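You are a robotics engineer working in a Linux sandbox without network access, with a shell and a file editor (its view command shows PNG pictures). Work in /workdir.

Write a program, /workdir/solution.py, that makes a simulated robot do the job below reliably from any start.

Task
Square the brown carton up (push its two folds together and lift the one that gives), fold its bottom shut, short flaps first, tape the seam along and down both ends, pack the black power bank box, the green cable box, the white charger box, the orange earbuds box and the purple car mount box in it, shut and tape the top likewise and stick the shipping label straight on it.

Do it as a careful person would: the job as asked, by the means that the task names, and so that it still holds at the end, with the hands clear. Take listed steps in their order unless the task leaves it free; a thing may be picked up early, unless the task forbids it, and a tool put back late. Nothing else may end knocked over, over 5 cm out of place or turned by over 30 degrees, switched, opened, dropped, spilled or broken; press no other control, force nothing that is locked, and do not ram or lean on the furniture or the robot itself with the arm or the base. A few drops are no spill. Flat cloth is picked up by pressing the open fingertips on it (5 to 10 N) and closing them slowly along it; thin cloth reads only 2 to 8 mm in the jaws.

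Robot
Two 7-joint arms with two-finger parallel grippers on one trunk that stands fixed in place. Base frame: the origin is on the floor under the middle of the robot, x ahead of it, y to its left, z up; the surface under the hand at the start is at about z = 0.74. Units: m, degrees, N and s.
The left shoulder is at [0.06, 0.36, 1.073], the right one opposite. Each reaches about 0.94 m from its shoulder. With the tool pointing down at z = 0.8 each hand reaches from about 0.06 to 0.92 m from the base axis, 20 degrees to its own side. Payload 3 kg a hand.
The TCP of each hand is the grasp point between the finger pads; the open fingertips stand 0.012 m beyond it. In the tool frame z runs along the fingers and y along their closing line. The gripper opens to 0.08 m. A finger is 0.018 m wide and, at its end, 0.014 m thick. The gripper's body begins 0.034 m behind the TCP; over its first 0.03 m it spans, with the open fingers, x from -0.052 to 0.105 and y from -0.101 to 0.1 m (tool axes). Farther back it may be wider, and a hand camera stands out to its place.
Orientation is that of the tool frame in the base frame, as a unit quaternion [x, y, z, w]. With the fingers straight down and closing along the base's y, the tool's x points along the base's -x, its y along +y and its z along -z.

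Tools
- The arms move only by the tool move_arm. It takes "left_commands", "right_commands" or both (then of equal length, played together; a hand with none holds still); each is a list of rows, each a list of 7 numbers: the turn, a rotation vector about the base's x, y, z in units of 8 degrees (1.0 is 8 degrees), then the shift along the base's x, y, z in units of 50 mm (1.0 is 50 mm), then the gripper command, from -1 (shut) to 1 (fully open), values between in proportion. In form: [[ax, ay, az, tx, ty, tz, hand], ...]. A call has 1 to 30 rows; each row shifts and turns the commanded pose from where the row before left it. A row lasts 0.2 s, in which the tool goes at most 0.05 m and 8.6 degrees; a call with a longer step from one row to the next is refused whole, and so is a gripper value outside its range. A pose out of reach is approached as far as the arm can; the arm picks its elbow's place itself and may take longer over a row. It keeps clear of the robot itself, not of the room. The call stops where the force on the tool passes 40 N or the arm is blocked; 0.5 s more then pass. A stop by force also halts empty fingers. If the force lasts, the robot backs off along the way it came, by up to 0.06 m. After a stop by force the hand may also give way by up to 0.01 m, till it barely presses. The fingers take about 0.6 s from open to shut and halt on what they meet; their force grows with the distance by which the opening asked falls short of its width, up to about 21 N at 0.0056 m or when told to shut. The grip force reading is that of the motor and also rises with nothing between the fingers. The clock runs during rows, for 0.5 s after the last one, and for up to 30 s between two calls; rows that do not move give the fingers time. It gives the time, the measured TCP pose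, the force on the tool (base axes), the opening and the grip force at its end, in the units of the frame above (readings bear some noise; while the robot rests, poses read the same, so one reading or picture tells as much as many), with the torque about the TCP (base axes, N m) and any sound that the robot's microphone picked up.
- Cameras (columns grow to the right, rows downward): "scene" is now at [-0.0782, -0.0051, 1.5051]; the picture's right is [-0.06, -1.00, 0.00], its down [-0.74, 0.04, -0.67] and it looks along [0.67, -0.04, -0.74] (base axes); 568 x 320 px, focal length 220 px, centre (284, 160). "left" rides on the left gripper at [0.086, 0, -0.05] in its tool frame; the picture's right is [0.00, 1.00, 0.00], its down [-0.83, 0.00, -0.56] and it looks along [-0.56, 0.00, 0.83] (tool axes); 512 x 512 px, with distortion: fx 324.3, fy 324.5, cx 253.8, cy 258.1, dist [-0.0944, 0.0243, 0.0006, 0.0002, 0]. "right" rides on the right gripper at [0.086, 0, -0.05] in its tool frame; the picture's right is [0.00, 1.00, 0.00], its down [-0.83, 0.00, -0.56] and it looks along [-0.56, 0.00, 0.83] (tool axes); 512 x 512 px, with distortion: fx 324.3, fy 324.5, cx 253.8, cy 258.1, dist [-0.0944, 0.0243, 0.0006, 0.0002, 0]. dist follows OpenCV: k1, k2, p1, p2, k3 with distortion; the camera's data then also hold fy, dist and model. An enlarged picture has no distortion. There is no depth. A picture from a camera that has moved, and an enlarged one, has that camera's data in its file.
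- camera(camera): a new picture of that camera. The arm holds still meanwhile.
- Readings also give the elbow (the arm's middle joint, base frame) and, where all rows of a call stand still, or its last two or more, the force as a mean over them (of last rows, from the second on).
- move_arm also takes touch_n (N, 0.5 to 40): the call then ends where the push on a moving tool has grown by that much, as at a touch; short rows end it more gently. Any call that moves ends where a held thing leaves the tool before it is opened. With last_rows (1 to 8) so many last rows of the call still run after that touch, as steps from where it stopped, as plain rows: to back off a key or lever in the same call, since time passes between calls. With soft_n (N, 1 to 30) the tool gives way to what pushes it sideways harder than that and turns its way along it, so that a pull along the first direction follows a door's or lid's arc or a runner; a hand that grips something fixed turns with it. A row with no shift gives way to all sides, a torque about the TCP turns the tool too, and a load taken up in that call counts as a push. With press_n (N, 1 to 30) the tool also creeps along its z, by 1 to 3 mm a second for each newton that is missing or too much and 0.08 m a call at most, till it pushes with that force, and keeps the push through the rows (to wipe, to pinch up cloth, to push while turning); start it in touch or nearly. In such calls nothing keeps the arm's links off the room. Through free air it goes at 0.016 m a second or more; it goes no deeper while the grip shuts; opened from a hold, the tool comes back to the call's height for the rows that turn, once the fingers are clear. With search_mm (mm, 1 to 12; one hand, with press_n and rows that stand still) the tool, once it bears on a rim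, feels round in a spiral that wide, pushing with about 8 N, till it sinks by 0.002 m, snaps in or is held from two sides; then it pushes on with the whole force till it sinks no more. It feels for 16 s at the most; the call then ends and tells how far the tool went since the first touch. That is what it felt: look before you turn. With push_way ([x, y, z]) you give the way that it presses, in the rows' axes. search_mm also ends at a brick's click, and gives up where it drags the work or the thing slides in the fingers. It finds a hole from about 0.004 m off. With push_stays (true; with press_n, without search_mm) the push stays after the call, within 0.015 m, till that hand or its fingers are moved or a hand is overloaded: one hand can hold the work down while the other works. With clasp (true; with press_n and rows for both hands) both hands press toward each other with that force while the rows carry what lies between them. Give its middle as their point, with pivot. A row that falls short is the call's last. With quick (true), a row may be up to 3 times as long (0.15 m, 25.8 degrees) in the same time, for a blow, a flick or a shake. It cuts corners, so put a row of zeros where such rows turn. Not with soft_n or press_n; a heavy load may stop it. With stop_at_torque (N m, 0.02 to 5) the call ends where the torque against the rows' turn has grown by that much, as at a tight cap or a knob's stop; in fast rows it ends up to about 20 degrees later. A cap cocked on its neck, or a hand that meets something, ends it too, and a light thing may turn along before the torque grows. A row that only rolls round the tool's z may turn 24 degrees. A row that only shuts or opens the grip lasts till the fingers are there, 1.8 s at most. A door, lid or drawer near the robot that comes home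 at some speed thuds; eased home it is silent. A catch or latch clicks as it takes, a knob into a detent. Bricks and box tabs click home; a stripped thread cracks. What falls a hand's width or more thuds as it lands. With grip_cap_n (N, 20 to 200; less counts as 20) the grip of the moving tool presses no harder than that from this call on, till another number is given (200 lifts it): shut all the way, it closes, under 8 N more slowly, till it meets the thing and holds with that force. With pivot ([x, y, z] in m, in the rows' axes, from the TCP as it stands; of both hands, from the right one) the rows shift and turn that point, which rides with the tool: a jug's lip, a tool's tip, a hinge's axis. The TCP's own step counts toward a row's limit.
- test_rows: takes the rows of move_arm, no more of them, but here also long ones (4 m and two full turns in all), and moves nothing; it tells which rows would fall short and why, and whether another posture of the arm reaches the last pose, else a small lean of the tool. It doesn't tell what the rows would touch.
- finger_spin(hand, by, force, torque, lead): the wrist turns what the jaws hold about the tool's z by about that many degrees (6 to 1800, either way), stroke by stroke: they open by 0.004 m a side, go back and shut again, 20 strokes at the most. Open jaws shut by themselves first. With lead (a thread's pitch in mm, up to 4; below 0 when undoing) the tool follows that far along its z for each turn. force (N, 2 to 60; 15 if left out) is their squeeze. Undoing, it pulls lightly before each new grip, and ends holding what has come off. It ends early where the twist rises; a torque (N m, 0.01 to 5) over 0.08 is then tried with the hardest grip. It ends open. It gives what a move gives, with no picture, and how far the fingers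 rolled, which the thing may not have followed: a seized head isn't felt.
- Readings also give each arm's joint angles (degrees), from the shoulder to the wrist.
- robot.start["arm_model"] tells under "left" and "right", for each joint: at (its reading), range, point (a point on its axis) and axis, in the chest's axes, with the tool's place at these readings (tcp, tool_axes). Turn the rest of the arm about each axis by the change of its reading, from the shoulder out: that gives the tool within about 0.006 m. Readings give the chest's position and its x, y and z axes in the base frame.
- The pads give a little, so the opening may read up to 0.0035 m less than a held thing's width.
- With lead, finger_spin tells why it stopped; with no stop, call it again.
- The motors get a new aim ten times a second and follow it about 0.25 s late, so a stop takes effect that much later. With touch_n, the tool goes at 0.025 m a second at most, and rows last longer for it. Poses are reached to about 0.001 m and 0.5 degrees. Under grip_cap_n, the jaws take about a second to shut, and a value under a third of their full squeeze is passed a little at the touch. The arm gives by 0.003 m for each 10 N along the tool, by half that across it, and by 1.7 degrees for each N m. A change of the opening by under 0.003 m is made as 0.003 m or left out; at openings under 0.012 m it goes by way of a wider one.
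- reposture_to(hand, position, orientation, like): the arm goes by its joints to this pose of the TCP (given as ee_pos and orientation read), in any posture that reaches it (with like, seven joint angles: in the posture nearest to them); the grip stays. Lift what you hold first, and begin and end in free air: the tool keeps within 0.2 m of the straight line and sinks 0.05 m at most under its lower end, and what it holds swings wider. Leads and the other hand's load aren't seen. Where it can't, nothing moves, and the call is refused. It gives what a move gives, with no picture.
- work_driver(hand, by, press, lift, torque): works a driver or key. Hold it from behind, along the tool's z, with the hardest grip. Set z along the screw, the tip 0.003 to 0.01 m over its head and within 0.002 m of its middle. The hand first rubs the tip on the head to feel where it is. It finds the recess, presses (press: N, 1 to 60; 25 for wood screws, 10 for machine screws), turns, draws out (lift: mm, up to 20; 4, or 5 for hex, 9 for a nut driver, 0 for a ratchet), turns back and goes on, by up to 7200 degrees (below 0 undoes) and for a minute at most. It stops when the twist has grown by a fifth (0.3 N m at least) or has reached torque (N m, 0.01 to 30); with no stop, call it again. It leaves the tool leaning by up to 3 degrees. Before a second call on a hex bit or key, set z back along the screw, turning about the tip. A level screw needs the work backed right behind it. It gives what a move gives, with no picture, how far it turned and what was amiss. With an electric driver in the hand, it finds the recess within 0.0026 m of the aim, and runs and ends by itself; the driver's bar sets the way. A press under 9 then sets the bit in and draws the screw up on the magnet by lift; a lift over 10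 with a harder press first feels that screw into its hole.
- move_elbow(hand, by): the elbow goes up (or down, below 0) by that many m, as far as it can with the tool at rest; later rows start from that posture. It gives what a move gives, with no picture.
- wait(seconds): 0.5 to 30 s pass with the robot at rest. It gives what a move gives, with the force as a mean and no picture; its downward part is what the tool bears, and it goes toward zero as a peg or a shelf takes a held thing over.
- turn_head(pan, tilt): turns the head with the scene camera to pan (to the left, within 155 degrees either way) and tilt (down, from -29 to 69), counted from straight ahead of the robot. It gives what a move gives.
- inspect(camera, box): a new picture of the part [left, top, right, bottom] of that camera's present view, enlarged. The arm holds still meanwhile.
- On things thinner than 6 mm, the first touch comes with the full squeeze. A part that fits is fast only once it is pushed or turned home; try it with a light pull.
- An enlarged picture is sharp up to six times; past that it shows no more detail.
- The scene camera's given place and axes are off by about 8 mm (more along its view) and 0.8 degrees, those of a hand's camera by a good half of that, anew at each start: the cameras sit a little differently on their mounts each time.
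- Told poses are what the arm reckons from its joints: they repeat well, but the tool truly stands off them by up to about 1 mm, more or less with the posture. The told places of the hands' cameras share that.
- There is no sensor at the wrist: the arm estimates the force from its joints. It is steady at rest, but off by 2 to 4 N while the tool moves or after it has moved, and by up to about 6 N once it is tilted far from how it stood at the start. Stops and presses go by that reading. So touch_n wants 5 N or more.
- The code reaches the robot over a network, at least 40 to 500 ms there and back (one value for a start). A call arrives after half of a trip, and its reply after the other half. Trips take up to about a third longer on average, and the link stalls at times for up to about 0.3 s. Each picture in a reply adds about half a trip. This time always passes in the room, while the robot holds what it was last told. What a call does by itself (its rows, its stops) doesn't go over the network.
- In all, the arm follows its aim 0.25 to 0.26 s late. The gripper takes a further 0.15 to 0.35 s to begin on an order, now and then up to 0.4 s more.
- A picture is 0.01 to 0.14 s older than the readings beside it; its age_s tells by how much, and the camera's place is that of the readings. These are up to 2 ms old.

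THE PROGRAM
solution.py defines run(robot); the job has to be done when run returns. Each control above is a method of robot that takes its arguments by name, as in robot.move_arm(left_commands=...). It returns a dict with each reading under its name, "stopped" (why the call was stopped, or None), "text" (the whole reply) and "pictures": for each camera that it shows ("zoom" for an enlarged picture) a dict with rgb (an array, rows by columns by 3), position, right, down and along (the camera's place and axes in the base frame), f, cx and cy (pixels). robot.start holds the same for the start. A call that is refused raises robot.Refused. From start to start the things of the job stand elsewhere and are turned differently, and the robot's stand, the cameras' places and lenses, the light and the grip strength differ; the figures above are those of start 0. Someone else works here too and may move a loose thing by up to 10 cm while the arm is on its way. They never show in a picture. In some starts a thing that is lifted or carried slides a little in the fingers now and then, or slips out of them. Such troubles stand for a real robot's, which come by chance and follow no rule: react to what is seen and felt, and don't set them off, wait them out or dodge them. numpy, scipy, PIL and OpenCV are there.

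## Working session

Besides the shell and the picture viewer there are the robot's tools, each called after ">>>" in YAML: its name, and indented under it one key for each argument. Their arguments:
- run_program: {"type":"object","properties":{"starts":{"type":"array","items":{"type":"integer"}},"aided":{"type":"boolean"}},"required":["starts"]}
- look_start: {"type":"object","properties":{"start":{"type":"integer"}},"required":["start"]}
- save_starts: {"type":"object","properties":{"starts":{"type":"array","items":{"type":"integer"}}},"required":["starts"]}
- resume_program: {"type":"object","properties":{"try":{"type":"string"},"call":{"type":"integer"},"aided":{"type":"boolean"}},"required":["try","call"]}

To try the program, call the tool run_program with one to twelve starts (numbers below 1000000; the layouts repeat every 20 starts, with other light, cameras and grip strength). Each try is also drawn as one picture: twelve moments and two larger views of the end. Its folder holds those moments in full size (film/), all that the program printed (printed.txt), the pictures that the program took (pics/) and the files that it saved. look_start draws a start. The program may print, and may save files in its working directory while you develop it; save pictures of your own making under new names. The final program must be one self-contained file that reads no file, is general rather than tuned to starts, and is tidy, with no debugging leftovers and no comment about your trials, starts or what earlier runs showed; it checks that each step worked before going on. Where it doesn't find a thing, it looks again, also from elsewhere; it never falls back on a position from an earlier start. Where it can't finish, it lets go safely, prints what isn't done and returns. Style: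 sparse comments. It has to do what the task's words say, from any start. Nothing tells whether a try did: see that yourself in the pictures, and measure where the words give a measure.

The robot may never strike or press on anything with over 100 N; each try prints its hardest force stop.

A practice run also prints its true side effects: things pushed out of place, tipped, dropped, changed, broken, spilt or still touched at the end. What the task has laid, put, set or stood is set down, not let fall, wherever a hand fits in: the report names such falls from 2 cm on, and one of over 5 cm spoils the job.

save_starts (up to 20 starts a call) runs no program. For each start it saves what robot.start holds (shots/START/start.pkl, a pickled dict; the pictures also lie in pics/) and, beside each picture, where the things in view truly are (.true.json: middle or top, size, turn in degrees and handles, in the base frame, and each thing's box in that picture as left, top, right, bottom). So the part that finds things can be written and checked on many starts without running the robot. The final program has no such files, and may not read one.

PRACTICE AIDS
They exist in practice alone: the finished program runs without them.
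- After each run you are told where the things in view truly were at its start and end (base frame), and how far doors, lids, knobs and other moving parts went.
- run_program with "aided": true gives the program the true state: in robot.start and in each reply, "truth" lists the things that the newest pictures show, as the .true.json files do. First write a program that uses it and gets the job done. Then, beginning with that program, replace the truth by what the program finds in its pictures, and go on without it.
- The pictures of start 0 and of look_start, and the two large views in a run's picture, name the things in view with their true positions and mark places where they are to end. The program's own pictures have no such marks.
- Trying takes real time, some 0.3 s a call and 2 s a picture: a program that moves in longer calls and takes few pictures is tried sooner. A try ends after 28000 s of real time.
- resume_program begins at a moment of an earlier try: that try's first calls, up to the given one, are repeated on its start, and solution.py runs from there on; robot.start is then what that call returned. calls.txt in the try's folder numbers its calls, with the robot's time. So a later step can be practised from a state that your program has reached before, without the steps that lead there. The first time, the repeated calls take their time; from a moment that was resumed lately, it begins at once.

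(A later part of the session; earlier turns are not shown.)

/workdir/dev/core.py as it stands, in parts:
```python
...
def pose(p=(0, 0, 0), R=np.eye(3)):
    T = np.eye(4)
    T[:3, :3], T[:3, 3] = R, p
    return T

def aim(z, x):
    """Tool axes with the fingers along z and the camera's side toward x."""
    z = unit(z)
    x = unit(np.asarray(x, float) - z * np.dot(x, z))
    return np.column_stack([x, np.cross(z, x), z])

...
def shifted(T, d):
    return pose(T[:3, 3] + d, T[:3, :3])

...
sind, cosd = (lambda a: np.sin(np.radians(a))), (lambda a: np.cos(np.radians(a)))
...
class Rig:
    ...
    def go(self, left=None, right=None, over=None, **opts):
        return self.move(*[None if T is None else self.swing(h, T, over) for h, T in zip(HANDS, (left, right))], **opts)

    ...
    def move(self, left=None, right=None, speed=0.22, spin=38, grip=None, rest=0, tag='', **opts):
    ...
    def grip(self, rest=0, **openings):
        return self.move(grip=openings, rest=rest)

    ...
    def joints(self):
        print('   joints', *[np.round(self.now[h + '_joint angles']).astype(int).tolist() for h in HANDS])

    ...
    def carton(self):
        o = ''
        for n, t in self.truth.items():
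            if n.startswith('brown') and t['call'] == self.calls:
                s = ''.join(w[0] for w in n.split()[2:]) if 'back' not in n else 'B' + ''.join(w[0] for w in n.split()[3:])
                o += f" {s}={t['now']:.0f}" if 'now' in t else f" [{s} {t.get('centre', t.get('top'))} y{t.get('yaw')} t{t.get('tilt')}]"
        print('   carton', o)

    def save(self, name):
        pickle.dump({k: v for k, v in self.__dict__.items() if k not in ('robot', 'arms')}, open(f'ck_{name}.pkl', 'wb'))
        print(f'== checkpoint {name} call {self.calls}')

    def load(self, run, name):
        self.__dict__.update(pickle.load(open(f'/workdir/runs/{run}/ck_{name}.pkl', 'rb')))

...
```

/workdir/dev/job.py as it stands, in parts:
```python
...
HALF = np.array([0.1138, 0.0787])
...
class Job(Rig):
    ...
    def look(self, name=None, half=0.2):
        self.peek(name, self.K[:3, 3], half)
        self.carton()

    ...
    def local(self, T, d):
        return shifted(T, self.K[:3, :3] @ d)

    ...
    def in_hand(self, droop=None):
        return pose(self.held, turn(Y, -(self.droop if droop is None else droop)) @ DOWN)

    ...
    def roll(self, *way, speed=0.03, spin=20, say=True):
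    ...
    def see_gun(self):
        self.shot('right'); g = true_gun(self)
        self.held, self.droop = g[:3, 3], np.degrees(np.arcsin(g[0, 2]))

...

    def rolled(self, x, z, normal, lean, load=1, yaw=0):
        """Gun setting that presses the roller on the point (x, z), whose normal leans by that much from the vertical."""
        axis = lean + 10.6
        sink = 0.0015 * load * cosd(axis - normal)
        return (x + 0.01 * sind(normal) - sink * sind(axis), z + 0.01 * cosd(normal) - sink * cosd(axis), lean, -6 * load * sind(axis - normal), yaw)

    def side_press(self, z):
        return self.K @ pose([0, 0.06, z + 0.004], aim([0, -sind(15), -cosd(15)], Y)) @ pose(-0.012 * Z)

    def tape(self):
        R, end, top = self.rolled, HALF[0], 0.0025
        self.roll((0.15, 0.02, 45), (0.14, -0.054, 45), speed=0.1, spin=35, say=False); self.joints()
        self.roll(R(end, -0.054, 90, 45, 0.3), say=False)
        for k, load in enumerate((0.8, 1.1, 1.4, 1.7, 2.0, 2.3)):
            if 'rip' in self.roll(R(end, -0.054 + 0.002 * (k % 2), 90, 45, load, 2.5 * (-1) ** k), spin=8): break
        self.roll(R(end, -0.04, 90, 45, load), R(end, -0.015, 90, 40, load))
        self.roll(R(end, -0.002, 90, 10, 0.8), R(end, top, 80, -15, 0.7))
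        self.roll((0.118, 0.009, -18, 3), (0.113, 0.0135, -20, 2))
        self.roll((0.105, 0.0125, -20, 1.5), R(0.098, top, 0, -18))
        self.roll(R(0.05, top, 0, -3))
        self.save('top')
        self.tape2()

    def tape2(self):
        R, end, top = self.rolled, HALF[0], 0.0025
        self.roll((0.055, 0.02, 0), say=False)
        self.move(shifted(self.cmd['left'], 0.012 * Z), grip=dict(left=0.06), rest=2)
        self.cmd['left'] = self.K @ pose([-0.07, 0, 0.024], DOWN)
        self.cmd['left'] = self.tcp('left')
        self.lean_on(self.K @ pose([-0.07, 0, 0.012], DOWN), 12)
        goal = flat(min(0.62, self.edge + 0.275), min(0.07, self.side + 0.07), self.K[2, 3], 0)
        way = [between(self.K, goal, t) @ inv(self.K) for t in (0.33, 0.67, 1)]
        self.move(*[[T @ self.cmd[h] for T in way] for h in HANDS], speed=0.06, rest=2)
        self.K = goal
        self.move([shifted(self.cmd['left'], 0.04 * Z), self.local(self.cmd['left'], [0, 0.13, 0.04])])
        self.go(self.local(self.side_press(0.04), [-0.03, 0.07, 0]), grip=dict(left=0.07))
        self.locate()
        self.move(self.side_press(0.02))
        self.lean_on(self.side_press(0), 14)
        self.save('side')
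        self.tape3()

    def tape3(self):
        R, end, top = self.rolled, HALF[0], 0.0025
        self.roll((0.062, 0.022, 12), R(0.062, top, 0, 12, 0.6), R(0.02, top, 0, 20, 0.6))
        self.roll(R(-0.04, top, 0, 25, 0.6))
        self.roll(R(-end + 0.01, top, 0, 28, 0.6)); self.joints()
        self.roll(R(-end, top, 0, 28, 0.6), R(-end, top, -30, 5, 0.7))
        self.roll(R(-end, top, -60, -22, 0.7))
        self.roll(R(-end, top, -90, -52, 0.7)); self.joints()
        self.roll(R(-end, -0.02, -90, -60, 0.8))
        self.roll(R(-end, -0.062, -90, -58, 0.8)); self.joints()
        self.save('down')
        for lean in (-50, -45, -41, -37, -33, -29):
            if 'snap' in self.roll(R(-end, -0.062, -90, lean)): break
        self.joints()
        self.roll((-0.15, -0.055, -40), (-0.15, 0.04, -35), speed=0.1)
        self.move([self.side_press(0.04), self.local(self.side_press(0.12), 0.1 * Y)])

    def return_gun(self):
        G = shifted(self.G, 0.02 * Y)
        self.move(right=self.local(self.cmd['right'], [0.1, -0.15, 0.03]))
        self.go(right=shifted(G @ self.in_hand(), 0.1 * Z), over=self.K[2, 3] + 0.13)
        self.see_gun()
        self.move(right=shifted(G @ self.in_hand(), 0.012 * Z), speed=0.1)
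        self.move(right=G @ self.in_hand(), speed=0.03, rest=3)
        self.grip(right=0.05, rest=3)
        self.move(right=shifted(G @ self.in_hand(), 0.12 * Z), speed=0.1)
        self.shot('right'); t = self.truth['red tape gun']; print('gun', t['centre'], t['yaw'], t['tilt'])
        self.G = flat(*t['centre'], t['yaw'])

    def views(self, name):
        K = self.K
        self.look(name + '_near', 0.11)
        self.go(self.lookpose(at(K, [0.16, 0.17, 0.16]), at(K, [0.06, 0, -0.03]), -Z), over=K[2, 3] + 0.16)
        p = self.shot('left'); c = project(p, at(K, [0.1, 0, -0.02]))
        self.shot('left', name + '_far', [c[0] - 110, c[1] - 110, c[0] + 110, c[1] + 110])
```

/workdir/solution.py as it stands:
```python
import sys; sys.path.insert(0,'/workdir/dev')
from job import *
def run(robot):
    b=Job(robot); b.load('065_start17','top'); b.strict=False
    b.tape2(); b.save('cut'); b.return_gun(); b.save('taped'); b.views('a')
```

>>> resume_program:
  try: "065_start17"
  call: 76
  aided: true

```text
start 17: the program crashed; ended at 252 s after 49 calls; force stops 3, the hardest at 46 N; side effects: tape gun is still touched; picture: runs/066_start17/film.png
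truly, at the start (base frame, m): brown carton middle [0.401, 0.025, 0.742], turned -65.0 degrees; black power bank box middle [0.397, 0.256, 0.762], turned -94.0 degrees; brown carton inside top [0.361, 0.006, 0.818], turned -65.0 degrees; green cable box middle [0.485, 0.363, 0.76], turned -94.0 degrees; white charger box middle [0.515, 0.252, 0.765], turned -92.0 degrees; orange earbuds box middle [0.6, 0.359, 0.763], turned -92.0 degrees; purple car mount box middle [0.612, 0.249, 0.765], turned -90.0 degrees; shipping label middle [0.479, -0.507, 0.815], turned -83.0 degrees; leaflet middle [0.79, -0.035, 0.873], turned -90.0 degrees; picking mat middle [0.498, 0.307, 0.744], turned -92.0 degrees; brown carton back top flap middle [0.545, -0.073, 0.751], turned to 0.0 degrees (shut 90.0, open 0.0); brown carton left top flap middle [0.463, 0.093, 0.748], turned to 0.0 degrees (shut 90.0, open 0.0); brown carton back wall middle [0.465, -0.111, 0.751], turned to 178.0 degrees (shut 90.0, open 0.0); red tape gun middle [0.499, -0.308, 0.769], turned 12.0 degrees; brown carton front top flap middle [0.481, 0.063, 0.742], turned to 0.0 degrees (shut 90.0, open 0.0); brown carton left wall middle [0.386, 0.057, 0.748], turned to 2.0 degrees (shut 90.0, open 0.0)
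truly, at the end (base frame, m): brown carton middle [0.55, 0.147, 0.866], turned -179.0 degrees; black power bank box middle [0.397, 0.256, 0.762], turned -94.0 degrees; brown carton inside top [0.552, 0.071, 0.911], turned -179.0 degrees; green cable box middle [0.485, 0.363, 0.76], turned -94.0 degrees; white charger box middle [0.515, 0.252, 0.765], turned -92.0 degrees; orange earbuds box middle [0.6, 0.359, 0.763], turned -92.0 degrees; purple car mount box middle [0.612, 0.249, 0.765], turned -90.0 degrees; shipping label middle [0.479, -0.507, 0.815], turned -83.0 degrees; red tape gun middle [0.5, -0.29, 0.772], turned 11.0 degrees; brown carton front bottom flap middle [0.551, 0.109, 0.917], turned to 90.2 degrees (shut 90.0, open 0.0); label feeder middle [0.505, -0.504, 0.777], turned -83.0 degrees; brown carton right bottom flap middle [0.475, 0.068, 0.913], turned to 90.0 degrees (shut 90.0, open 0.0); brown carton left bottom flap middle [0.622, 0.073, 0.913], turned to 90.0 degrees (shut 90.0, open 0.0); brown carton back bottom flap middle [0.546, 0.032, 0.917], turned to 90.3 degrees (shut 90.0, open 0.0); brown carton right wall middle [0.437, 0.069, 0.866], turned to 87.5 degrees (shut 90.0, open 0.0); brown carton left wall middle [0.66, 0.072, 0.866], turned to 87.5 degrees (shut 90.0, open 0.0)
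truly, parts that move: brown carton back top flap turns from 90 (shut) to 0 (open) degrees: 0 at the start, 0 to 0 on the way, 0 at the end; brown carton left top flap turns from 90 (shut) to 0 (open) degrees: 0 at the start, 0 to 0 on the way, 0 at the end; brown carton back wall turns from 90 (shut) to 0 (open) degrees: 178 at the start, 92.5 to 178 on the way, 92.5 at the end; brown carton front top flap turns from 90 (shut) to 0 (open) degrees: 0 at the start, 0 to 1.4 on the way, 0.9 at the end; brown carton left wall turns from 90 (shut) to 0 (open) degrees: 2 at the start, 2 to 87.5 on the way, 87.5 at the end; brown carton right bottom flap turns from 90 (shut) to 0 (open) degrees: 90 at the start, 89.9 to 90.1 on the way, 90 at the end; brown carton back bottom flap turns from 90 (shut) to 0 (open) degrees: 90.3 at the start, 90.2 to 90.4 on the way, 90.3 at the end; brown carton right wall turns from 90 (shut) to 0 (open) degrees: 87.5 at the start, 87.5 to 87.5 on the way, 87.5 at the end
.5, 0.4, 5.9] M-1.2 g32.7 rip  true [-0.0538, 0.003, 0.0176] tw27.1 dr-4.9 u-0.0477
#108 [-0.1233, -0.0627, -45.0, -4.9507, 0.0] F[-2.7, -1.1, 7.2] M-1.3 g33.4   true [-0.0444, 0.003, 0.0168] tw28.4 dr-5.1 u-0.0479
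#110 [-0.1234, -0.0627, -41.0, -5.1751, 0.0] F[-2.4, -0.0, 9.0] M-1.25 g34.4 rip  true [-0.0364, 0.0034, 0.0167] tw29.7 dr-4.9 u-0.0484
#112 [-0.1235, -0.0626, -37.0, -5.3743, 0.0] F[-1.7, -0.1, 10.0] M-1.47 g35.2   true [-0.0267, 0.0033, 0.0181] tw31.5 dr-4.7 u-0.0491
#114 [-0.1236, -0.0625, -33.0, -5.5473, 0.0] F[-3.2, 0.1, 10.5] M-1.63 g36.3   true [-0.0184, 0.0062, 0.0183] tw33.2 dr-4.1 u-0.0492
#116 [-0.1237, -0.0624, -29.0, -5.6933, 0.0] F[-12.1, -1.3, 16.9] M-2.48 g36.5 rip  true [-0.0131, 0.0091, 0.0175] tw33.4 dr-3.7 u-0.0500
   joints [-33, 10, 57, 137, 10, 27, -83] [9, 4, 26, 148, 119, 79, -14]
#118 [-0.15, 0.04, -35.0] F[-1.1, -0.6, -3.3] M0.39 g23.4 rip, rip  true [-0.155, -0.0019, 0.0102] tw-3.7 dr-6.6 u-0.0569
#120 t242  | l [0.54, 0.226, 1.063] e[-14, -5, 10] 10d F[0.7, -0.3, 0.4] g69.9/0 
== checkpoint cut call 120
#121 t244  | r [0.429, -0.088, 1.146] e[-3, -1, -3] 1d F[-0.5, -0.1, -2.1] g23.2/20 {'heard': 'snap'}
#122 t249  | r [0.469, -0.313, 0.871] e[-1, -1, -3] 1d F[0.0, -0.2, 1.2] g22.0/21 
   grasp in gun [-0.0572 -0.017   0.0062] droop 23.9 twist 0.4 roller [ 0.641 -0.312  0.767] 30 True
#124 t251  | r [0.446, -0.318, 0.784] e[0, -1, -4] 1d F[-0.1, 0.5, 0.2] g22.0/21 
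#125 t252  | r [0.446, -0.317, 0.78] e[0, -1, 4] 1d F[-0.5, 0.0, 1.7] g22.0/20 {'right hand out of reach, approached as far as the arm can': 'row 2 (row 2: joint 6 at its end (1 is at the shoulder); short by 0.008 m and 0.0 degrees)'}
   joints [-38, -17, 47, 134, 34, 54, -109] [1, 25, 4, 165, -3, -33, -5]
Traceback (most recent call last):
  File "solution.py", line 5, in run
    b.tape2(); b.save('cut'); b.return_gun(); b.save('taped'); b.views('a')
                              ~~~~~~~~~~~~^^
  File "/workdir/dev/job.py", line 279, in return_gun
    self.move(right=G @ self.in_hand(), speed=0.03, rest=3)
    ~~~~~~~~~^^^^^^^^^^^^^^^^^^^^^^^^^^^^^^^^^^^^^^^^^^^^^^
  File "/workdir/dev/core.py", line 173, in move
    raise Stuck(r[short[0]])
core.Stuck: row 2 (row 2: joint 6 at its end (1 is at the shoulder); short by 0.008 m and 0.0 degrees)
```

```bash
cd /workdir; cat runs/066_start17/printed.txt | cut -c1-330 | head -34
```

```text
#77 [0.055, 0.02, 0.0] F[-2.6, -3.2, -3.4] M0.17 g22.0  
#78 t171  | l [0.332, -0.022, 0.938] e[-2, 0, -6] 0d F[0.2, 0.8, -0.3] g60.0/0 
#79 t173  | l [0.337, -0.023, 0.932] e[1, 1, 0] 0d F[-0.6, -0.1, 0.5] g60.0/0 
#80 t174  | l [0.337, -0.023, 0.931] e[1, 0, 3] 0d F[-2.6, 2.1, 9.3] g59.9/0 
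#81 t179  | l [0.486, 0.069, 0.931] e[1, -1, 3] 0d F[-2.7, -2.0, 8.2] g60.0/0 | r [0.644, 0.066, 1.11] e[1, 0, -2] 0d F[-1.4, -1.8, -0.9] g22.0/21 
#82 t180  | l [0.485, 0.199, 0.968] e[0, -1, 0] 0d F[-1.0, -1.5, 1.5] g60.0/0 
#83 t185  | l [0.525, 0.204, 0.972] e[0, 0, 0] 0d F[0.1, 0.2, -0.6] g69.9/0 
   carton  [ [0.554, 0.145, 0.866] y180.0 t90] [i [0.554, 0.068, 0.911] y180.0 tNone] ftf=1 lw=88 Bbf=90 lbf=90 fbf=90 rw=88 rbf=90
   moved [-0.001 -0.002] 0.0 True
#85 t186  | l [0.554, 0.131, 0.951] e[0, 0, -1] 0d F[0.5, -0.4, 1.4] g69.9/0 
#86 t188  | l [0.554, 0.131, 0.935] e[0, 0, -1] 0d F[0.2, 1.3, 1.4] g69.9/0 
#87 t190  | l [0.554, 0.131, 0.933] e[0, 0, 1] 0d F[-0.7, -0.1, 5.8] g69.9/0 
#88 t191  | l [0.554, 0.131, 0.932] e[0, 0, 4] 0d F[-3.2, 0.6, 12.0] g69.9/0 
== checkpoint side call 88
#89 [0.0196, 0.0118, 20.0, -1.8325, 0.0] F[1.7, 0.3, 6.1] M0.81 g22.2 rip  true [0.021, 0.0009, 0.0126] tw-0.7 dr-6.6 u-0.0340
#91 [-0.0404, 0.0119, 25.0, -2.0956, 0.0] F[23.3, -3.5, 17.4] M-0.09 g22.6 rip, rip  true [-0.0187, -0.0011, 0.0129] tw0.6 dr-6.6 u-0.0328
#93 [-0.1042, 0.012, 28.0, -2.246, 0.0] F[3.6, 0.8, -0.5] M-0.33 g22.4  stopped in row 4 (right hand): the force on the tool passed its limit at 42 N (the readings are from after the stop); the commanded pose is now the measured one true [-0.0184, 0.0, 0.0119] tw2.3 dr-5.1 u-0.0311
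   joints [-31, 12, 54, 134, 6, 31, -77] [6, 23, 20, 112, 111, 69, 59]
#95 [-0.119, 0.0105, 5.0, -3.0008, 0.0] F[4.0, 1.5, -0.5] M-0.23 g23.4  stopped in row 7 (right hand): the force on the tool passed its limit at 46 N (the readings are from after the stop); the commanded pose is now the measured one true [-0.026, -0.0021, 0.0133] tw4.7 dr-4.8 u-0.0319
#97 [-0.1223, 0.0068, -22.0, -3.1505, 0.0] F[4.0, 0.0, 4.4] M-0.25 g24.3 rip stopped in row 11 (right hand): the force on the tool passed its limit at 40 N (the readings are from after the stop); the commanded pose is now the measured one true [-0.0135, -0.0076, 0.0132] tw7.8 dr-5.0 u-0.0337
#100 [-0.1233, 0.002, -52.0, -3.1505, 0.0] F[0.7, -2.0, 1.0] M0.03 g24.1 rip  true [-0.0965, -0.0058, 0.0135] tw6.9 dr-8.0 u-0.0432
   joints [-33, 9, 57, 138, 11, 26, -84] [13, -9, 29, 156, 125, 78, -26]
#102 [-0.1231, -0.0206, -60.0, -3.1237, 0.0] F[-0.1, -2.2, 6.9] M-0.66 g25.8 rip  true [-0.0877, -0.0033, 0.0147] tw11.9 dr-7.3 u-0.0436
#104 [-0.1231, -0.0626, -58.0, -3.249, 0.0] F[-2.3, -2.0, 8.2] M-1.4 g31.9 rip  true [-0.0681, 0.0028, 0.0173] tw25.7 dr-5.0 u-0.0467
   joints [-33, 9, 57, 138, 11, 26, -84] [13, 5, 29, 155, 124, 79, -47]
== checkpoint down call 105
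#106 [-0.1232, -0.0627, -50.0, -4.6364, 0.0] F[-2.5, 0.4, 5.9] M-1.2 g32.7 rip  true [-0.0538, 0.003, 0.0176] tw27.1 dr-4.9 u-0.0477
#108 [-0.1233, -0.0627, -45.0, -4.9507, 0.0] F[-2.7, -1.1, 7.2] M-1.3 g33.4   true [-0.0444, 0.003, 0.0168] tw28.4 dr-5.1 u-0.0479
#110 [-0.1234, -0.0627, -41.0, -5.1751, 0.0] F[-2.4, -0.0, 9.0] M-1.25 g34.4 rip  true [-0.0364, 0.0034, 0.0167] tw29.7 dr-4.9 u-0.0484
#112 [-0.1235, -0.0626, -37.0, -5.3743, 0.0] F[-1.7, -0.1, 10.0] M-1.47 g35.2   true [-0.0267, 0.0033, 0.0181] tw31.5 dr-4.7 u-0.0491
#114 [-0.1236, -0.0625, -33.0, -5.5473, 0.0] F[-3.2, 0.1, 10.5] M-1.63 g36.3   true [-0.0184, 0.0062, 0.0183] tw33.2 dr-4.1 u-0.0492
#116 [-0.1237, -0.0624, -29.0, -5.6933, 0.0] F[-12.1, -1.3, 16.9] M-2.48 g36.5 rip  true [-0.0131, 0.0091, 0.0175] tw33.4 dr-3.7 u-0.0500
   joints [-33, 10, 57, 137, 10, 27, -83] [9, 4, 26, 148, 119, 79, -14]
#118 [-0.15, 0.04, -35.0] F[-1.1, -0.6, -3.3] M0.39 g23.4 rip, rip  true [-0.155, -0.0019, 0.0102] tw-3.7 dr-6.6 u-0.0569
```

View /workdir/runs/066_start17/film.png

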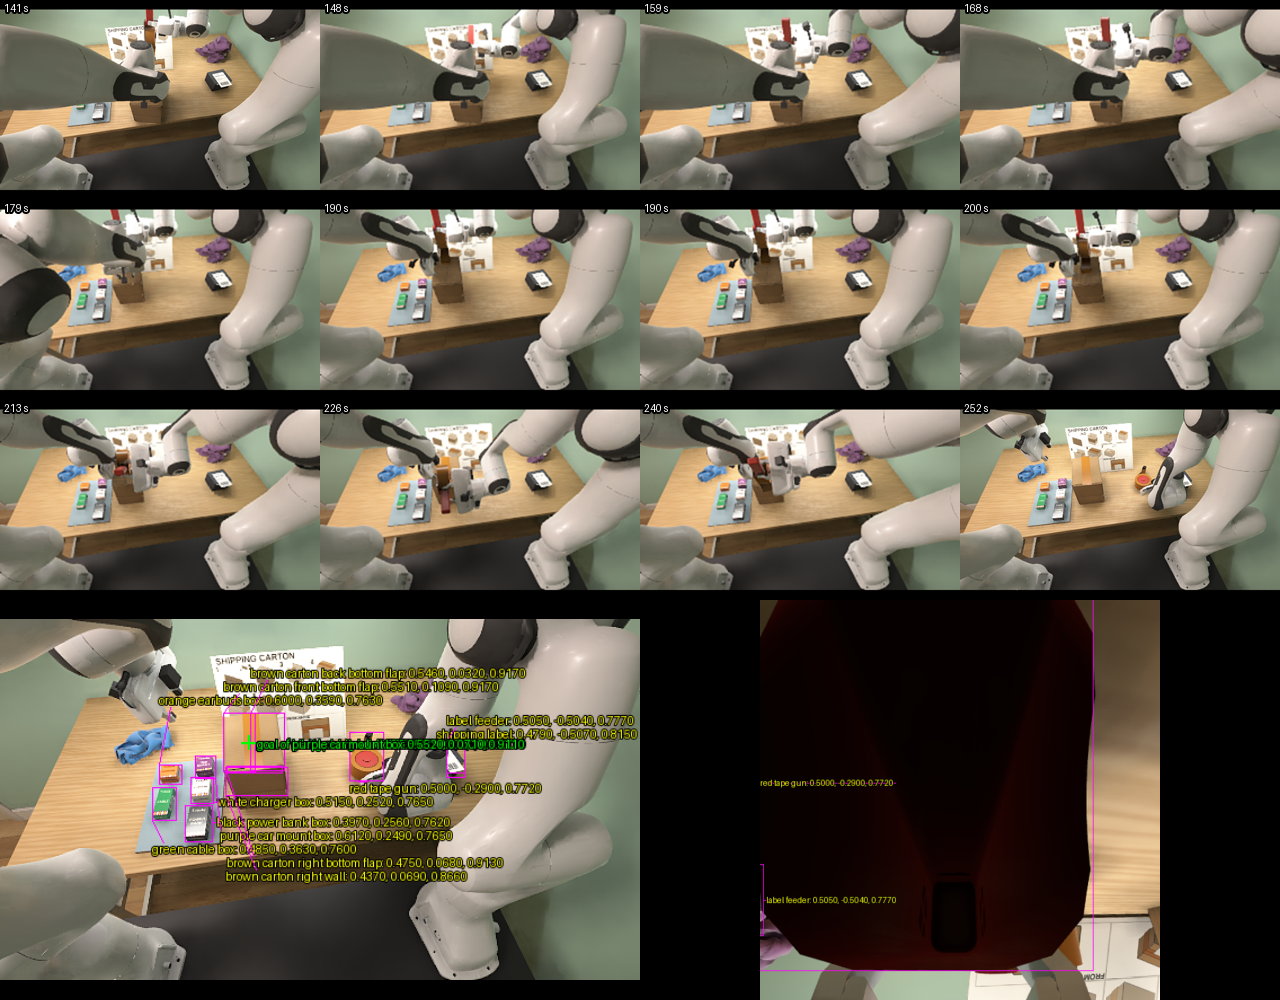

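```bash
cd /workdir; python - <<'E'
s=open('dev/job.py').read()
s=s.replace("pose([0, 0.06, z + 0.004], aim([0, -sind(15), -cosd(15)], Y))","pose([0, 0.06, z + 0.005], aim([0, -sind(25), -cosd(25)], Y))")
open('dev/job.py','w').write(s)
open('solution.py','w').write('''import sys; sys.path.insert(0,'/workdir/dev')
from job import *
def run(robot):
    b=Job(robot); b.load('065_start17','top'); b.strict=False
    b.tape2(); b.save('cut'); b.move(right=b.local(b.cmd['right'], [0.1, -0.15, 0.03])); b.look('a',0.11)
''')
E
```

```text
(no output)
```

>>> resume_program:
  try: "065_start17"
  call: 76
  aided: true

```text
start 17: the program ran to its end; ended at 244 s after 45 calls; force stops 0; side effects: tape gun is still touched; picture: runs/067_start17/film.png
truly, at the start (base frame, m): brown carton middle [0.401, 0.025, 0.742], turned -65.0 degrees; black power bank box middle [0.397, 0.256, 0.762], turned -94.0 degrees; brown carton inside top [0.361, 0.006, 0.818], turned -65.0 degrees; green cable box middle [0.485, 0.363, 0.76], turned -94.0 degrees; white charger box middle [0.515, 0.252, 0.765], turned -92.0 degrees; orange earbuds box middle [0.6, 0.359, 0.763], turned -92.0 degrees; purple car mount box middle [0.612, 0.249, 0.765], turned -90.0 degrees; shipping label middle [0.479, -0.507, 0.815], turned -83.0 degrees; leaflet middle [0.79, -0.035, 0.873], turned -90.0 degrees; picking mat middle [0.498, 0.307, 0.744], turned -92.0 degrees; brown carton back top flap middle [0.545, -0.073, 0.751], turned to 0.0 degrees (shut 90.0, open 0.0); brown carton left top flap middle [0.463, 0.093, 0.748], turned to 0.0 degrees (shut 90.0, open 0.0); brown carton back wall middle [0.465, -0.111, 0.751], turned to 178.0 degrees (shut 90.0, open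 0.0); red tape gun middle [0.499, -0.308, 0.769], turned 12.0 degrees; brown carton front top flap middle [0.481, 0.063, 0.742], turned to 0.0 degrees (shut 90.0, open 0.0); brown carton left wall middle [0.386, 0.057, 0.748], turned to 2.0 degrees (shut 90.0, open 0.0)
truly, at the end (base frame, m): brown carton middle [0.561, 0.149, 0.866], turned -175.0 degrees; black power bank box middle [0.397, 0.256, 0.762], turned -94.0 degrees; brown carton inside top [0.568, 0.072, 0.911], turned -175.0 degrees; green cable box middle [0.485, 0.363, 0.76], turned -94.0 degrees; white charger box middle [0.515, 0.252, 0.765], turned -92.0 degrees; orange earbuds box middle [0.6, 0.359, 0.763], turned -92.0 degrees; purple car mount box middle [0.612, 0.249, 0.765], turned -90.0 degrees; shipping label middle [0.479, -0.507, 0.815], turned -83.0 degrees; red tape gun middle [0.462, -0.082, 1.126], turned -1.0 degrees; brown carton front bottom flap middle [0.565, 0.111, 0.917], turned to 90.1 degrees (shut 90.0, open 0.0); brown carton left bottom flap middle [0.638, 0.08, 0.913], turned to 89.8 degrees (shut 90.0, open 0.0); brown carton right bottom flap middle [0.492, 0.064, 0.913], turned to 89.8 degrees (shut 90.0, open 0.0); brown carton back bottom flap middle [0.565, 0.033, 0.917], turned to 90.0 degrees (shut 90.0, open 0.0); brown carton left wall middle [0.676, 0.082, 0.866], turned to 87.5 degrees (shut 90.0, open 0.0); brown carton right wall middle [0.453, 0.062, 0.866], turned to 87.5 degrees (shut 90.0, open 0.0); brown carton back wall middle [0.568, -0.005, 0.866], turned to 92.5 degrees (shut 90.0, open 0.0)
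truly, parts that move: brown carton back top flap turns from 90 (shut) to 0 (open) degrees: 0 at the start, 0 to 0 on the way, 0 at the end; brown carton left top flap turns from 90 (shut) to 0 (open) degrees: 0 at the start, 0 to 0 on the way, 0 at the end; brown carton back wall turns from 90 (shut) to 0 (open) degrees: 178 at the start, 92.5 to 178 on the way, 92.5 at the end; brown carton front top flap turns from 90 (shut) to 0 (open) degrees: 0 at the start, 0 to 1.3 on the way, 0.4 at the end; brown carton left wall turns from 90 (shut) to 0 (open) degrees: 2 at the start, 2 to 87.5 on the way, 87.5 at the end; brown carton right bottom flap turns from 90 (shut) to 0 (open) degrees: 90 at the start, 89.8 to 90 on the way, 89.8 at the end; brown carton back bottom flap turns from 90 (shut) to 0 (open) degrees: 90.3 at the start, 90 to 90.3 on the way, 90 at the end; brown carton right wall turns from 90 (shut) to 0 (open) degrees: 87.5 at the start, 87.4 to 87.5 on the way, 87.5 at the end
337
#91 [-0.0404, 0.0119, 25.0, -2.0956, 0.0] F[0.9, -0.8, 7.1] M0.83 g22.6 rip, rip  true [-0.0433, -0.0003, 0.0128] tw-2.1 dr-6.9 u-0.0336
#93 [-0.1042, 0.012, 28.0, -2.246, 0.0] F[0.2, -0.3, 3.4] M0.79 g22.8 rip, rip  true [-0.1056, 0.0009, 0.0116] tw-2.2 dr-6.2 u-0.0336
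   joints [-28, 13, 50, 133, 25, 33, -92] [6, 18, 22, 122, 114, 70, 61]
#95 [-0.119, 0.0105, 5.0, -3.0008, 0.0] F[-2.1, -0.2, 0.1] M0.74 g23.2   true [-0.1217, -0.0014, 0.0089] tw-3.6 dr-6.9 u-0.0331
#97 [-0.1223, 0.0068, -22.0, -3.1505, 0.0] F[-0.1, -1.8, -0.7] M0.51 g23.6   true [-0.1235, 0.0001, 0.0038] tw-4.0 dr-6.5 u-0.0340
#99 [-0.1233, 0.002, -52.0, -3.1505, 0.0] F[-0.6, -0.5, -0.4] M0.32 g24.1   true [-0.1267, 0.0013, -0.0065] tw-5.9 dr-6.3 u-0.0344
   joints [-28, 13, 50, 133, 25, 32, -92] [12, -8, 30, 155, 126, 78, -27]
#101 [-0.1231, -0.0206, -60.0, -3.1237, 0.0] F[-1.5, -1.3, 0.8] M0.67 g24.1   true [-0.1279, 0.0011, -0.0312] tw-6.3 dr-6.2 u-0.0341
#103 [-0.1231, -0.0626, -58.0, -3.249, 0.0] F[-3.1, -1.0, -0.5] M0.4 g24.1   true [-0.1268, 0.0009, -0.0703] tw-5.9 dr-5.9 u-0.0340
   joints [-28, 13, 50, 133, 25, 32, -92] [12, 6, 30, 155, 126, 78, -47]
== checkpoint down call 104
#105 [-0.1232, -0.0627, -50.0, -4.6364, 0.0] F[-4.4, 0.4, -2.7] M0.87 g24.1   true [-0.1276, 0.0007, -0.0687] tw-6.4 dr-6.3 u-0.0336
#107 [-0.1233, -0.0627, -45.0, -4.9507, 0.0] F[-6.5, -0.0, -1.4] M0.75 g24.1   true [-0.1268, -0.0003, -0.0677] tw-6.3 dr-6.4 u-0.0340
#109 [-0.1234, -0.0627, -41.0, -5.1751, 0.0] F[-9.7, -0.3, 1.8] M0.73 g24.1   true [-0.1272, -0.0028, -0.0664] tw-6.1 dr-7.4 u-0.0340
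#111 [-0.1235, -0.0626, -37.0, -5.3743, 0.0] F[-9.1, -0.5, 1.7] M0.8 g24.1   true [-0.1278, 0.0009, -0.0655] tw-6.2 dr-6.5 u-0.0342
#113 [-0.1236, -0.0625, -33.0, -5.5473, 0.0] F[-12.9, -0.6, 3.9] M1.03 g24.3   true [-0.1295, 0.0018, -0.0651] tw-6.5 dr-6.3 u-0.0342
#115 [-0.1237, -0.0624, -29.0, -5.6933, 0.0] F[-12.2, -1.2, 6.2] M0.73 g24.5   true [-0.1308, 0.0025, -0.064] tw-7.1 dr-5.9 u-0.0343
   joints [-28, 14, 49, 133, 25, 32, -92] [8, 4, 27, 148, 121, 79, -11]
#117 [-0.15, 0.04, -35.0] F[-0.7, -1.0, -2.2] M0.3 g24.3   true [-0.1673, 0.002, 0.0305] tw-6.7 dr-5.7 u-0.0341
#119 t242  | l [0.556, 0.232, 1.053] e[-1, 0, 0] 0d F[0.6, 0.0, 0.2] g69.9/0 
== checkpoint cut call 119
#120 t243  | r [0.431, -0.086, 1.148] e[2, 0, -2] 0d F[-0.5, 0.7, -1.4] g24.1/21 {'heard': 'snap'}
   carton  [ [0.561, 0.149, 0.866] y-175.0 t90] [i [0.568, 0.072, 0.911] y-175.0 tNone] Bw=92 lw=88 Bbf=90 lbf=90 fbf=90 rw=88 rbf=90
```

```bash
cd /workdir; python - <<'E'
s=open('dev/job.py').read()
a=s.index("    def rolled(self")
b=s.index("    def side_press")
s=s[:a]+'''    def track(self, *marks, speed=0.035, say=True):
        """Leads the roller through marks (x, z, normal, lean, twist, clear, yaw); x, z is a point on the carton."""
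        marks = [np.r_[m, [0] * (7 - len(m))] for m in marks]
        way = []
        for a, b in zip([self.mark] + marks, marks):
            n = int(max(abs(b - a)[2] / 15, abs(b - a)[3] / 5)) + 1
            for x, z, normal, lean, twist, clear, yaw in np.linspace(a, b, n + 1)[1:]:
                way.append((x + (0.01 + clear) * sind(normal), z + (0.01 + clear) * cosd(normal), lean, twist, yaw))
        self.mark = marks[-1]
        return self.roll(*way, speed=speed, spin=26, say=say)

'''+s[b:]
a=s.index("    def tape(self)")
b=s.index("        self.move(shifted(self.cmd['left'], 0.012 * Z), grip=dict(left=0.06), rest=2)")
s=s[:a]+'''    def tape(self):
        end, top = HALF[0], 0.0025
        self.roll((0.15, 0.02, 45), (0.14, -0.054, 45), speed=0.1, spin=35, say=False); self.joints()
        self.mark = np.array([end, -0.054, 90, 45, 0, 0.016, 0])
        self.track((end, -0.054, 90, 45, 1), say=False)
        for k, twist in enumerate(np.arange(3, 10)):
            if 'rip' in self.track((end, -0.054 + 0.002 * (k % 2), 90, 45, twist, 0, 2.5 * (-1) ** k), speed=0.02): break
        self.track((end, -0.045, 90, 45, twist + 0.3), (end, -0.015, 90, 40, twist + 1))
        self.track((end, top, 90, 25, twist + 1.5))
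        self.track((end, top, 45, -18, twist + 2.5))
        self.track((end, top, 0, -45, twist + 3.5))
        self.track((0.05, top, 0, -40, twist + 4))
        self.track((0.05, top, 0, -40, 0, 0.008), (0.058, top, 0, -5, 0, 0.012))
        self.save('top')
        self.tape2()

    def tape2(self):
'''+s[b:]
a=s.index("    def tape3(self)")
b=s.index("    def return_gun")
s=s[:a]+'''    def tape3(self):
        end, top = HALF[0], 0.0025
        self.track((0.066, top, 0, 15, 0, 0.01), (0.066, top, 0, 15, -2), (0.02, top, 0, 22, -2.5))
        self.track((-0.095, top, 0, 25, -3))
        self.track((-end, top, 0, 25, -3.2), (-end, top, -45, -14, -4.5))
        self.track((-end, top, -90, -58, -6)); self.joints()
        self.track((-end, -0.02, -90, -68, -7))
        self.track((-end, -0.06, -90, -62, -8)); self.joints()
        self.save('down')
        for lean in (-52, -47, -43, -39, -35):
            if 'snap' in self.track((-end, -0.06, -90, lean, -8)): break
        self.joints()
        self.roll((-0.15, -0.055, -40), (-0.15, 0.04, -35), speed=0.1)
        self.move([self.side_press(0.04), self.local(self.side_press(0.12), 0.1 * Y)])

'''+s[b:]
s=s.replace('''        self.go(right=shifted(G @ self.in_hand(), 0.1 * Z), over=self.K[2, 3] + 0.13)
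        self.see_gun()
        self.move(right=shifted(G @ self.in_hand(), 0.012 * Z), speed=0.1)
        self.move(right=G @ self.in_hand(), speed=0.03, rest=3)
        self.grip(right=0.05, rest=3)
        self.move(right=shifted(G @ self.in_hand(), 0.12 * Z), speed=0.1)
''','''        spot = G @ self.in_hand(3)
        self.go(right=shifted(spot, 0.12 * Z), over=self.K[2, 3] + 0.13)
        self.move(right=shifted(spot, 0.07 * Z), speed=0.1)
        self.move(right=spot, speed=0.04, rest=3)
        self.grip(right=0.05, rest=3)
        self.move(right=shifted(spot, 0.12 * Z), speed=0.1)
''')
s=s.replace("self.look(name + '_near', 0.11)","self.look(name + '_near', 0.11); K = self.K")
open('dev/job.py','w').write(s)
open('solution.py','w').write('''import sys; sys.path.insert(0,'/workdir/dev')
from job import *
def run(robot):
    b=Job(robot); b.load('063_start17','gun'); b.strict=False
    b.tape(); b.save('cut'); b.return_gun(); b.save('taped'); b.views('a')
''')
E
```

```text
(no output)
```

>>> resume_program:
  try: "063_start17"
  call: 61
  aided: true

```text
start 17: the program ran to its end; ended at 265 s after 64 calls; force stops 4, the hardest at 46 N; side effects: none; picture: runs/068_start17/film.png
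truly, at the start (base frame, m): brown carton middle [0.401, 0.025, 0.742], turned -65.0 degrees; black power bank box middle [0.397, 0.256, 0.762], turned -94.0 degrees; brown carton inside top [0.361, 0.006, 0.818], turned -65.0 degrees; green cable box middle [0.485, 0.363, 0.76], turned -94.0 degrees; white charger box middle [0.515, 0.252, 0.765], turned -92.0 degrees; orange earbuds box middle [0.6, 0.359, 0.763], turned -92.0 degrees; purple car mount box middle [0.612, 0.249, 0.765], turned -90.0 degrees; shipping label middle [0.479, -0.507, 0.815], turned -83.0 degrees; leaflet middle [0.79, -0.035, 0.873], turned -90.0 degrees; picking mat middle [0.498, 0.307, 0.744], turned -92.0 degrees; brown carton back top flap middle [0.545, -0.073, 0.751], turned to 0.0 degrees (shut 90.0, open 0.0); brown carton left top flap middle [0.463, 0.093, 0.748], turned to 0.0 degrees (shut 90.0, open 0.0); brown carton back wall middle [0.465, -0.111, 0.751], turned to 178.0 degrees (shut 90.0, open 0.0); red tape gun middle [0.499, -0.308, 0.769], turned 12.0 degrees; brown carton front top flap middle [0.481, 0.063, 0.742], turned to 0.0 degrees (shut 90.0, open 0.0); brown carton left wall middle [0.386, 0.057, 0.748], turned to 2.0 degrees (shut 90.0, open 0.0)
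truly, at the end (base frame, m): brown carton middle [0.512, 0.141, 0.866], turned 177.0 degrees; black power bank box middle [0.397, 0.256, 0.762], turned -94.0 degrees; brown carton inside top [0.508, 0.065, 0.911], turned 177.0 degrees; green cable box middle [0.485, 0.363, 0.76], turned -94.0 degrees; white charger box middle [0.515, 0.252, 0.765], turned -92.0 degrees; orange earbuds box middle [0.6, 0.359, 0.763], turned -92.0 degrees; purple car mount box middle [0.612, 0.249, 0.765], turned -90.0 degrees; shipping label middle [0.479, -0.507, 0.815], turned -83.0 degrees; red tape gun middle [0.524, -0.288, 0.769], turned 12.0 degrees; brown carton left bottom flap middle [0.582, 0.06, 0.913], turned to 89.7 degrees (shut 90.0, open 0.0); brown carton left wall middle [0.62, 0.058, 0.866], turned to 90.4 degrees (shut 90.0, open 0.0); brown carton front bottom flap middle [0.51, 0.103, 0.917], turned to 89.8 degrees (shut 90.0, open 0.0); brown carton back bottom flap middle [0.507, 0.026, 0.917], turned to 89.9 degrees (shut 90.0, open 0.0); label feeder middle [0.505, -0.504, 0.777], turned -83.0 degrees; brown carton left top flap middle [0.62, 0.058, 0.782], turned to 0.0 degrees (shut 90.0, open 0.0); brown carton front top flap middle [0.512, 0.141, 0.778], turned to 0.5 degrees (shut 90.0, open 0.0)
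truly, parts that move: brown carton back top flap turns from 90 (shut) to 0 (open) degrees: 0 at the start, 0 to 7.2 on the way, 0.9 at the end; brown carton left top flap turns from 90 (shut) to 0 (open) degrees: 0 at the start, 0 to 0 on the way, 0 at the end; brown carton back wall turns from 90 (shut) to 0 (open) degrees: 178 at the start, 89.5 to 178 on the way, 89.6 at the end; brown carton front top flap turns from 90 (shut) to 0 (open) degrees: 0 at the start, 0 to 0.5 on the way, 0.5 at the end; brown carton left wall turns from 90 (shut) to 0 (open) degrees: 2 at the start, 2 to 90.5 on the way, 90.4 at the end; brown carton right bottom flap turns from 90 (shut) to 0 (open) degrees: 90 at the start, 89.7 to 90 on the way, 89.7 at the end; brown carton back bottom flap turns from 90 (shut) to 0 (open) degrees: 90.3 at the start, 89.7 to 90.3 on the way, 89.9 at the end; brown carton right wall turns from 90 (shut) to 0 (open) degrees: 87.5 at the start, 87.5 to 90.5 on the way, 90.4 at the end
4] M-0.55 g22.0 rip 34 N true [-0.0994, -0.0061, 0.0154] tw1.3 dr-8.5 u-0.0420
#100 [-0.1238, -0.06, -62.0, -8.0, 0.0] F[-2.9, -0.0, 6.0] M-0.81 g26.6 rip 34 N true [-0.0761, -0.0047, 0.0171] tw14.2 dr-7.7 u-0.0441
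   joints [-34, 6, 57, 139, 34, 33, -98] [11, -3, 42, 160, 139, 77, -55]
== checkpoint down call 101
#102 [-0.1238, -0.06, -52.0, -8.0, 0.0] F[-1.0, -1.8, 5.5] M-0.86 g27.7 rip 34 N true [-0.0622, -0.0031, 0.0155] tw16.9 dr-7.2 u-0.0442
#104 [-0.1238, -0.06, -47.0, -8.0, 0.0] F[-2.4, -2.0, 6.9] M-0.96 g28.3  34 N true [-0.0544, -0.0036, 0.016] tw18.3 dr-7.4 u-0.0450
#106 [-0.1238, -0.06, -43.0, -8.0, 0.0] F[-1.2, -1.2, 5.9] M-0.95 g29.1 rip 34 N true [-0.0469, -0.0013, 0.0164] tw19.9 dr-6.7 u-0.0455
#108 [-0.1238, -0.06, -39.0, -8.0, 0.0] F[-1.1, 0.2, 6.3] M-0.83 g30.0  34 N true [-0.0409, -0.0023, 0.0156] tw21.5 dr-6.7 u-0.0456
#110 [-0.1238, -0.06, -35.0, -8.0, 0.0] F[-1.1, 1.5, 6.1] M-1.09 g31.0 rip 34 N true [-0.0331, -0.0042, 0.015] tw23.1 dr-6.9 u-0.0459
   joints [-34, 6, 57, 139, 34, 33, -98] [8, -7, 36, 155, 133, 76, -19]
#112 [-0.15, 0.04, -35.0] F[0.4, -1.6, -4.2] M0.24 g23.4 rip, rip 34 N true [-0.1546, 0.0028, 0.0325] tw-4.2 dr-6.2 u-0.0522
#114 t242  | l [0.515, 0.229, 1.054] e[-1, 0, 1] 1d F[1.5, -0.3, -0.2] g69.9/0 {'hardest press of base, trunk or arm so far': '34 N'}
== checkpoint cut call 114
#115 t244  | r [0.383, -0.078, 1.166] e[5, 6, 17] 2d F[-0.7, -2.0, -2.0] g23.4/21 {'heard': 'snap', 'hardest press of base, trunk or arm so far': '34 N'}
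#116 t249  | r [0.477, -0.304, 0.911] e[6, 7, 17] 2d F[-0.3, -0.2, -0.8] g22.0/21 {'hardest press of base, trunk or arm so far': '34 N'}
#117 t251  | r [0.476, -0.304, 0.86] e[6, 7, 16] 3d F[-0.1, 0.0, -0.9] g22.0/21 {'hardest press of base, trunk or arm so far': '34 N'}
#118 t254  | r [0.477, -0.305, 0.792] e[6, 6, 18] 3d F[-0.6, 0.8, 1.7] g22.0/21 {'hardest press of base, trunk or arm so far': '34 N'}
#119 t256  | r [0.477, -0.305, 0.79] e[7, 6, 16] 3d F[-2.0, 0.6, 2.3] g50.0/0 {'hardest press of base, trunk or arm so far': '34 N'}
#120 t258  | r [0.476, -0.304, 0.91] e[6, 7, 16] 2d F[-1.3, -1.8, 1.1] g50.0/0 {'hardest press of base, trunk or arm so far': '34 N'}
gun [0.524, -0.288, 0.769] 12.0 0
== checkpoint taped call 121
   carton  [ [0.512, 0.141, 0.866] y177.0 t90] [i [0.508, 0.065, 0.911] y177.0 tNone] Bw=90 lw=90 Bbf=90 lbf=90 fbf=90 rw=90 rbf=90
#123 t265  | l [0.657, 0.195, 0.984] e[0, -1, 0] 1d F[2.8, -3.1, 4.5] g69.9/0 {'hardest press of base, trunk or arm so far': '34 N'}
```

```bash
cd /workdir; cat runs/068_start17/printed.txt | cut -c1-230 | head -36
```

```text
#62 [0.14, -0.054, 45.0] F[-0.9, -0.1, -0.8] M0.23 g22.0  
   joints [-35, -21, 91, 141, 32, 43, 22] [-2, 34, 11, 112, 109, 76, 75]
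#63 [0.1238, -0.054, 45.0, 1.0, 0.0] F[1.6, -0.5, -3.1] M0.05 g22.0  
#64 [0.1238, -0.054, 45.0, 3.0, 2.5] F[1.4, -3.0, -3.8] M-0.1 g22.0 rip  true [0.1233, 0.0015, -0.0522] tw0.9 dr-6.3 u-0.0342
#66 [0.1238, -0.015, 40.0, 4.0, 0.0] F[3.9, -1.2, -3.3] M-0.14 g22.2 rip  true [0.1225, 0.0019, -0.012] tw1.4 dr-6.6 u-0.0335
#68 [0.1238, 0.0025, 25.0, 4.5, 0.0] F[1.2, -1.9, -1.3] M0.27 g22.2   true [0.1171, 0.0005, 0.0056] tw1.7 dr-6.7 u-0.0348
#70 [0.1209, 0.0096, -18.0, 5.5, 0.0] F[3.1, 0.1, 2.8] M-0.4 g22.6 rip  true [0.118, 0.0002, 0.008] tw2.9 dr-6.9 u-0.0340
#72 [0.1138, 0.0125, -45.0, 6.5, 0.0] F[-0.6, -1.6, -1.8] M0.69 g22.0  stopped in row 17 (right hand): the force on the tool passed its limit at 45 N (the readings are from after the stop); the commanded pose is now the measured o
#74 [0.05, 0.0125, -40.0, 7.0, 0.0] F[-1.9, -3.3, -1.9] M0.36 g23.2 rip stopped in row 5 (right hand): the force on the tool passed its limit at 46 N (the readings are from after the stop); the commanded pose is now the measured o
#76 [0.058, 0.0245, -5.0, 0.0, 0.0] F[-0.1, -1.1, -1.5] M0.54 g23.4 rip stopped in row 7 (right hand): the force on the tool passed its limit at 46 N (the readings are from after the stop) (hand on the other arm); the commanded po
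== checkpoint top call 77
#78 t173  | l [0.323, -0.028, 0.943] e[-11, -6, -1] 5d F[-3.4, 1.5, -3.0] g60.0/0 {'hardest press of base, trunk or arm so far': '34 N'}
#79 t175  | l [0.332, -0.027, 0.933] e[-4, -3, 1] 3d F[-19.5, 0.6, 4.9] g60.0/0 {'hardest press of base, trunk or arm so far': '34 N'}
#80 t176  | l [0.333, -0.027, 0.932] e[-4, -3, 2] 4d F[-18.5, 1.4, 8.2] g60.0/0 {'hardest press of base, trunk or arm so far': '34 N'}
#81 t178  | l [0.333, -0.027, 0.932] e[-4, -3, 3] 4d F[-19.4, 1.8, 10.1] g60.0/0 {'hardest press of base, trunk or arm so far': '34 N'}
#82 t182  | l [0.481, 0.065, 0.931] e[-4, -5, 2] 2d F[-19.8, -3.0, 9.6] g60.6/1 | r [0.579, 0.053, 1.095] e[8, -3, 2] 1d F[23.1, 0.7, -0.4] g25.5/21 {'hardest press of base, trunk or arm so far': '34 N'}
#83 t184  | l [0.477, 0.085, 0.956] e[-8, -115, -12] 6d F[-1.6, 0.5, 0.0] g60.0/0 {'stopped': 'stopped in row 3 (right hand): the force on the tool passed its limit at 40 N (the reading', 'hardest press of base, trunk or arm so fa
#84 t188  | l [0.524, 0.204, 0.973] e[-1, -1, 0] 1d F[0.8, -0.7, -0.1] g69.9/0 {'hardest press of base, trunk or arm so far': '34 N'}
   carton  [ [0.512, 0.141, 0.866] y177.0 t90] [i [0.508, 0.064, 0.911] y177.0 tNone] Bw=90 lw=90 Bbf=90 lbf=90 fbf=90 rw=90 rbf=90
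   moved [-0.047 -0.006] -3.0 True
#86 t189  | l [0.51, 0.128, 0.953] e[-1, -1, 0] 1d F[1.0, 0.4, 1.3] g69.9/0 {'hardest press of base, trunk or arm so far': '34 N'}
#87 t191  | l [0.51, 0.128, 0.936] e[-1, -1, 0] 1d F[1.5, -0.1, 1.5] g69.9/0 {'hardest press of base, trunk or arm so far': '34 N'}
#88 t193  | l [0.511, 0.128, 0.934] e[0, -1, 2] 1d F[1.0, -0.8, 5.4] g69.9/0 {'hardest press of base, trunk or arm so far': '34 N'}
#89 t194  | l [0.511, 0.128, 0.933] e[0, -1, 4] 0d F[-0.8, -0.4, 11.4] g69.5/0 {'hardest press of base, trunk or arm so far': '34 N'}
== checkpoint side call 89
#90 [0.02, 0.0125, 22.0, -2.5, 0.0] F[-0.3, -0.4, -0.4] M-0.02 g22.0  34 N true [0.0248, -0.0017, 0.0214] tw0.8 dr-7.8 u-0.0394
#92 [-0.095, 0.0125, 25.0, -3.0, 0.0] F[0.1, -1.3, -0.4] M0.47 g22.0 snap 34 N true [-0.0871, -0.0012, 0.0197] tw0.9 dr-8.2 u-0.0390
#94 [-0.1209, 0.0096, -14.0, -4.5, 0.0] F[5.9, -8.6, -4.2] M0.48 g22.4  34 N true [-0.1075, -0.0144, 0.0166] tw-0.3 dr-9.7 u-0.0419
#96 [-0.1238, 0.0025, -58.0, -6.0, 0.0] F[0.9, -2.1, -0.3] M0.52 g22.0  34 N true [-0.1028, -0.0066, 0.0246] tw0.7 dr-8.7 u-0.0419
   joints [-34, 6, 57, 139, 34, 33, -98] [14, -19, 39, 162, 140, 74, -32]
#98 [-0.1238, -0.02, -68.0, -7.0, 0.0] F[-0.7, -1.3, 4.4] M-0.55 g22.0 rip 34 N true [-0.0994, -0.0061, 0.0154] tw1.3 dr-8.5 u-0.0420
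#100 [-0.1238, -0.06, -62.0, -8.0, 0.0] F[-2.9, -0.0, 6.0] M-0.81 g26.6 rip 34 N true [-0.0761, -0.0047, 0.0171] tw14.2 dr-7.7 u-0.0441
   joints [-34, 6, 57, 139, 34, 33, -98] [11, -3, 42, 160, 139, 77, -55]
== checkpoint down call 101
#102 [-0.1238, -0.06, -52.0, -8.0, 0.0] F[-1.0, -1.8, 5.5] M-0.86 g27.7 rip 34 N true [-0.0622, -0.0031, 0.0155] tw16.9 dr-7.2 u-0.0442
#104 [-0.1238, -0.06, -47.0, -8.0, 0.0] F[-2.4, -2.0, 6.9] M-0.96 g28.3  34 N true [-0.0544, -0.0036, 0.016] tw18.3 dr-7.4 u-0.0450
```

```bash
cd /workdir; python - <<'E'
s=open('dev/job.py').read()
a=s.index("        self.track((end, top, 45, -18, twist + 2.5))")
b=s.index("        self.save('top')")
s=s[:a]+'''        self.track((end, top, 45, -18, twist + 2))
        self.track((end, top, 0, -20, twist + 1, -0.001))
        self.track((0.05, top, 0, -12, 2, -0.001))
        self.track((0.058, top, 0, 0, 0, 0.012))
'''+s[b:]
open('dev/job.py','w').write(s)
open('solution.py','w').write('''import sys; sys.path.insert(0,'/workdir/dev')
from job import *
def run(robot):
    b=Job(robot); b.load('063_start17','gun'); b.strict=True
    b.tape(); b.save('cut'); b.return_gun(); b.save('taped'); b.views('a')
''')
E
```

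```text
(no output)
```

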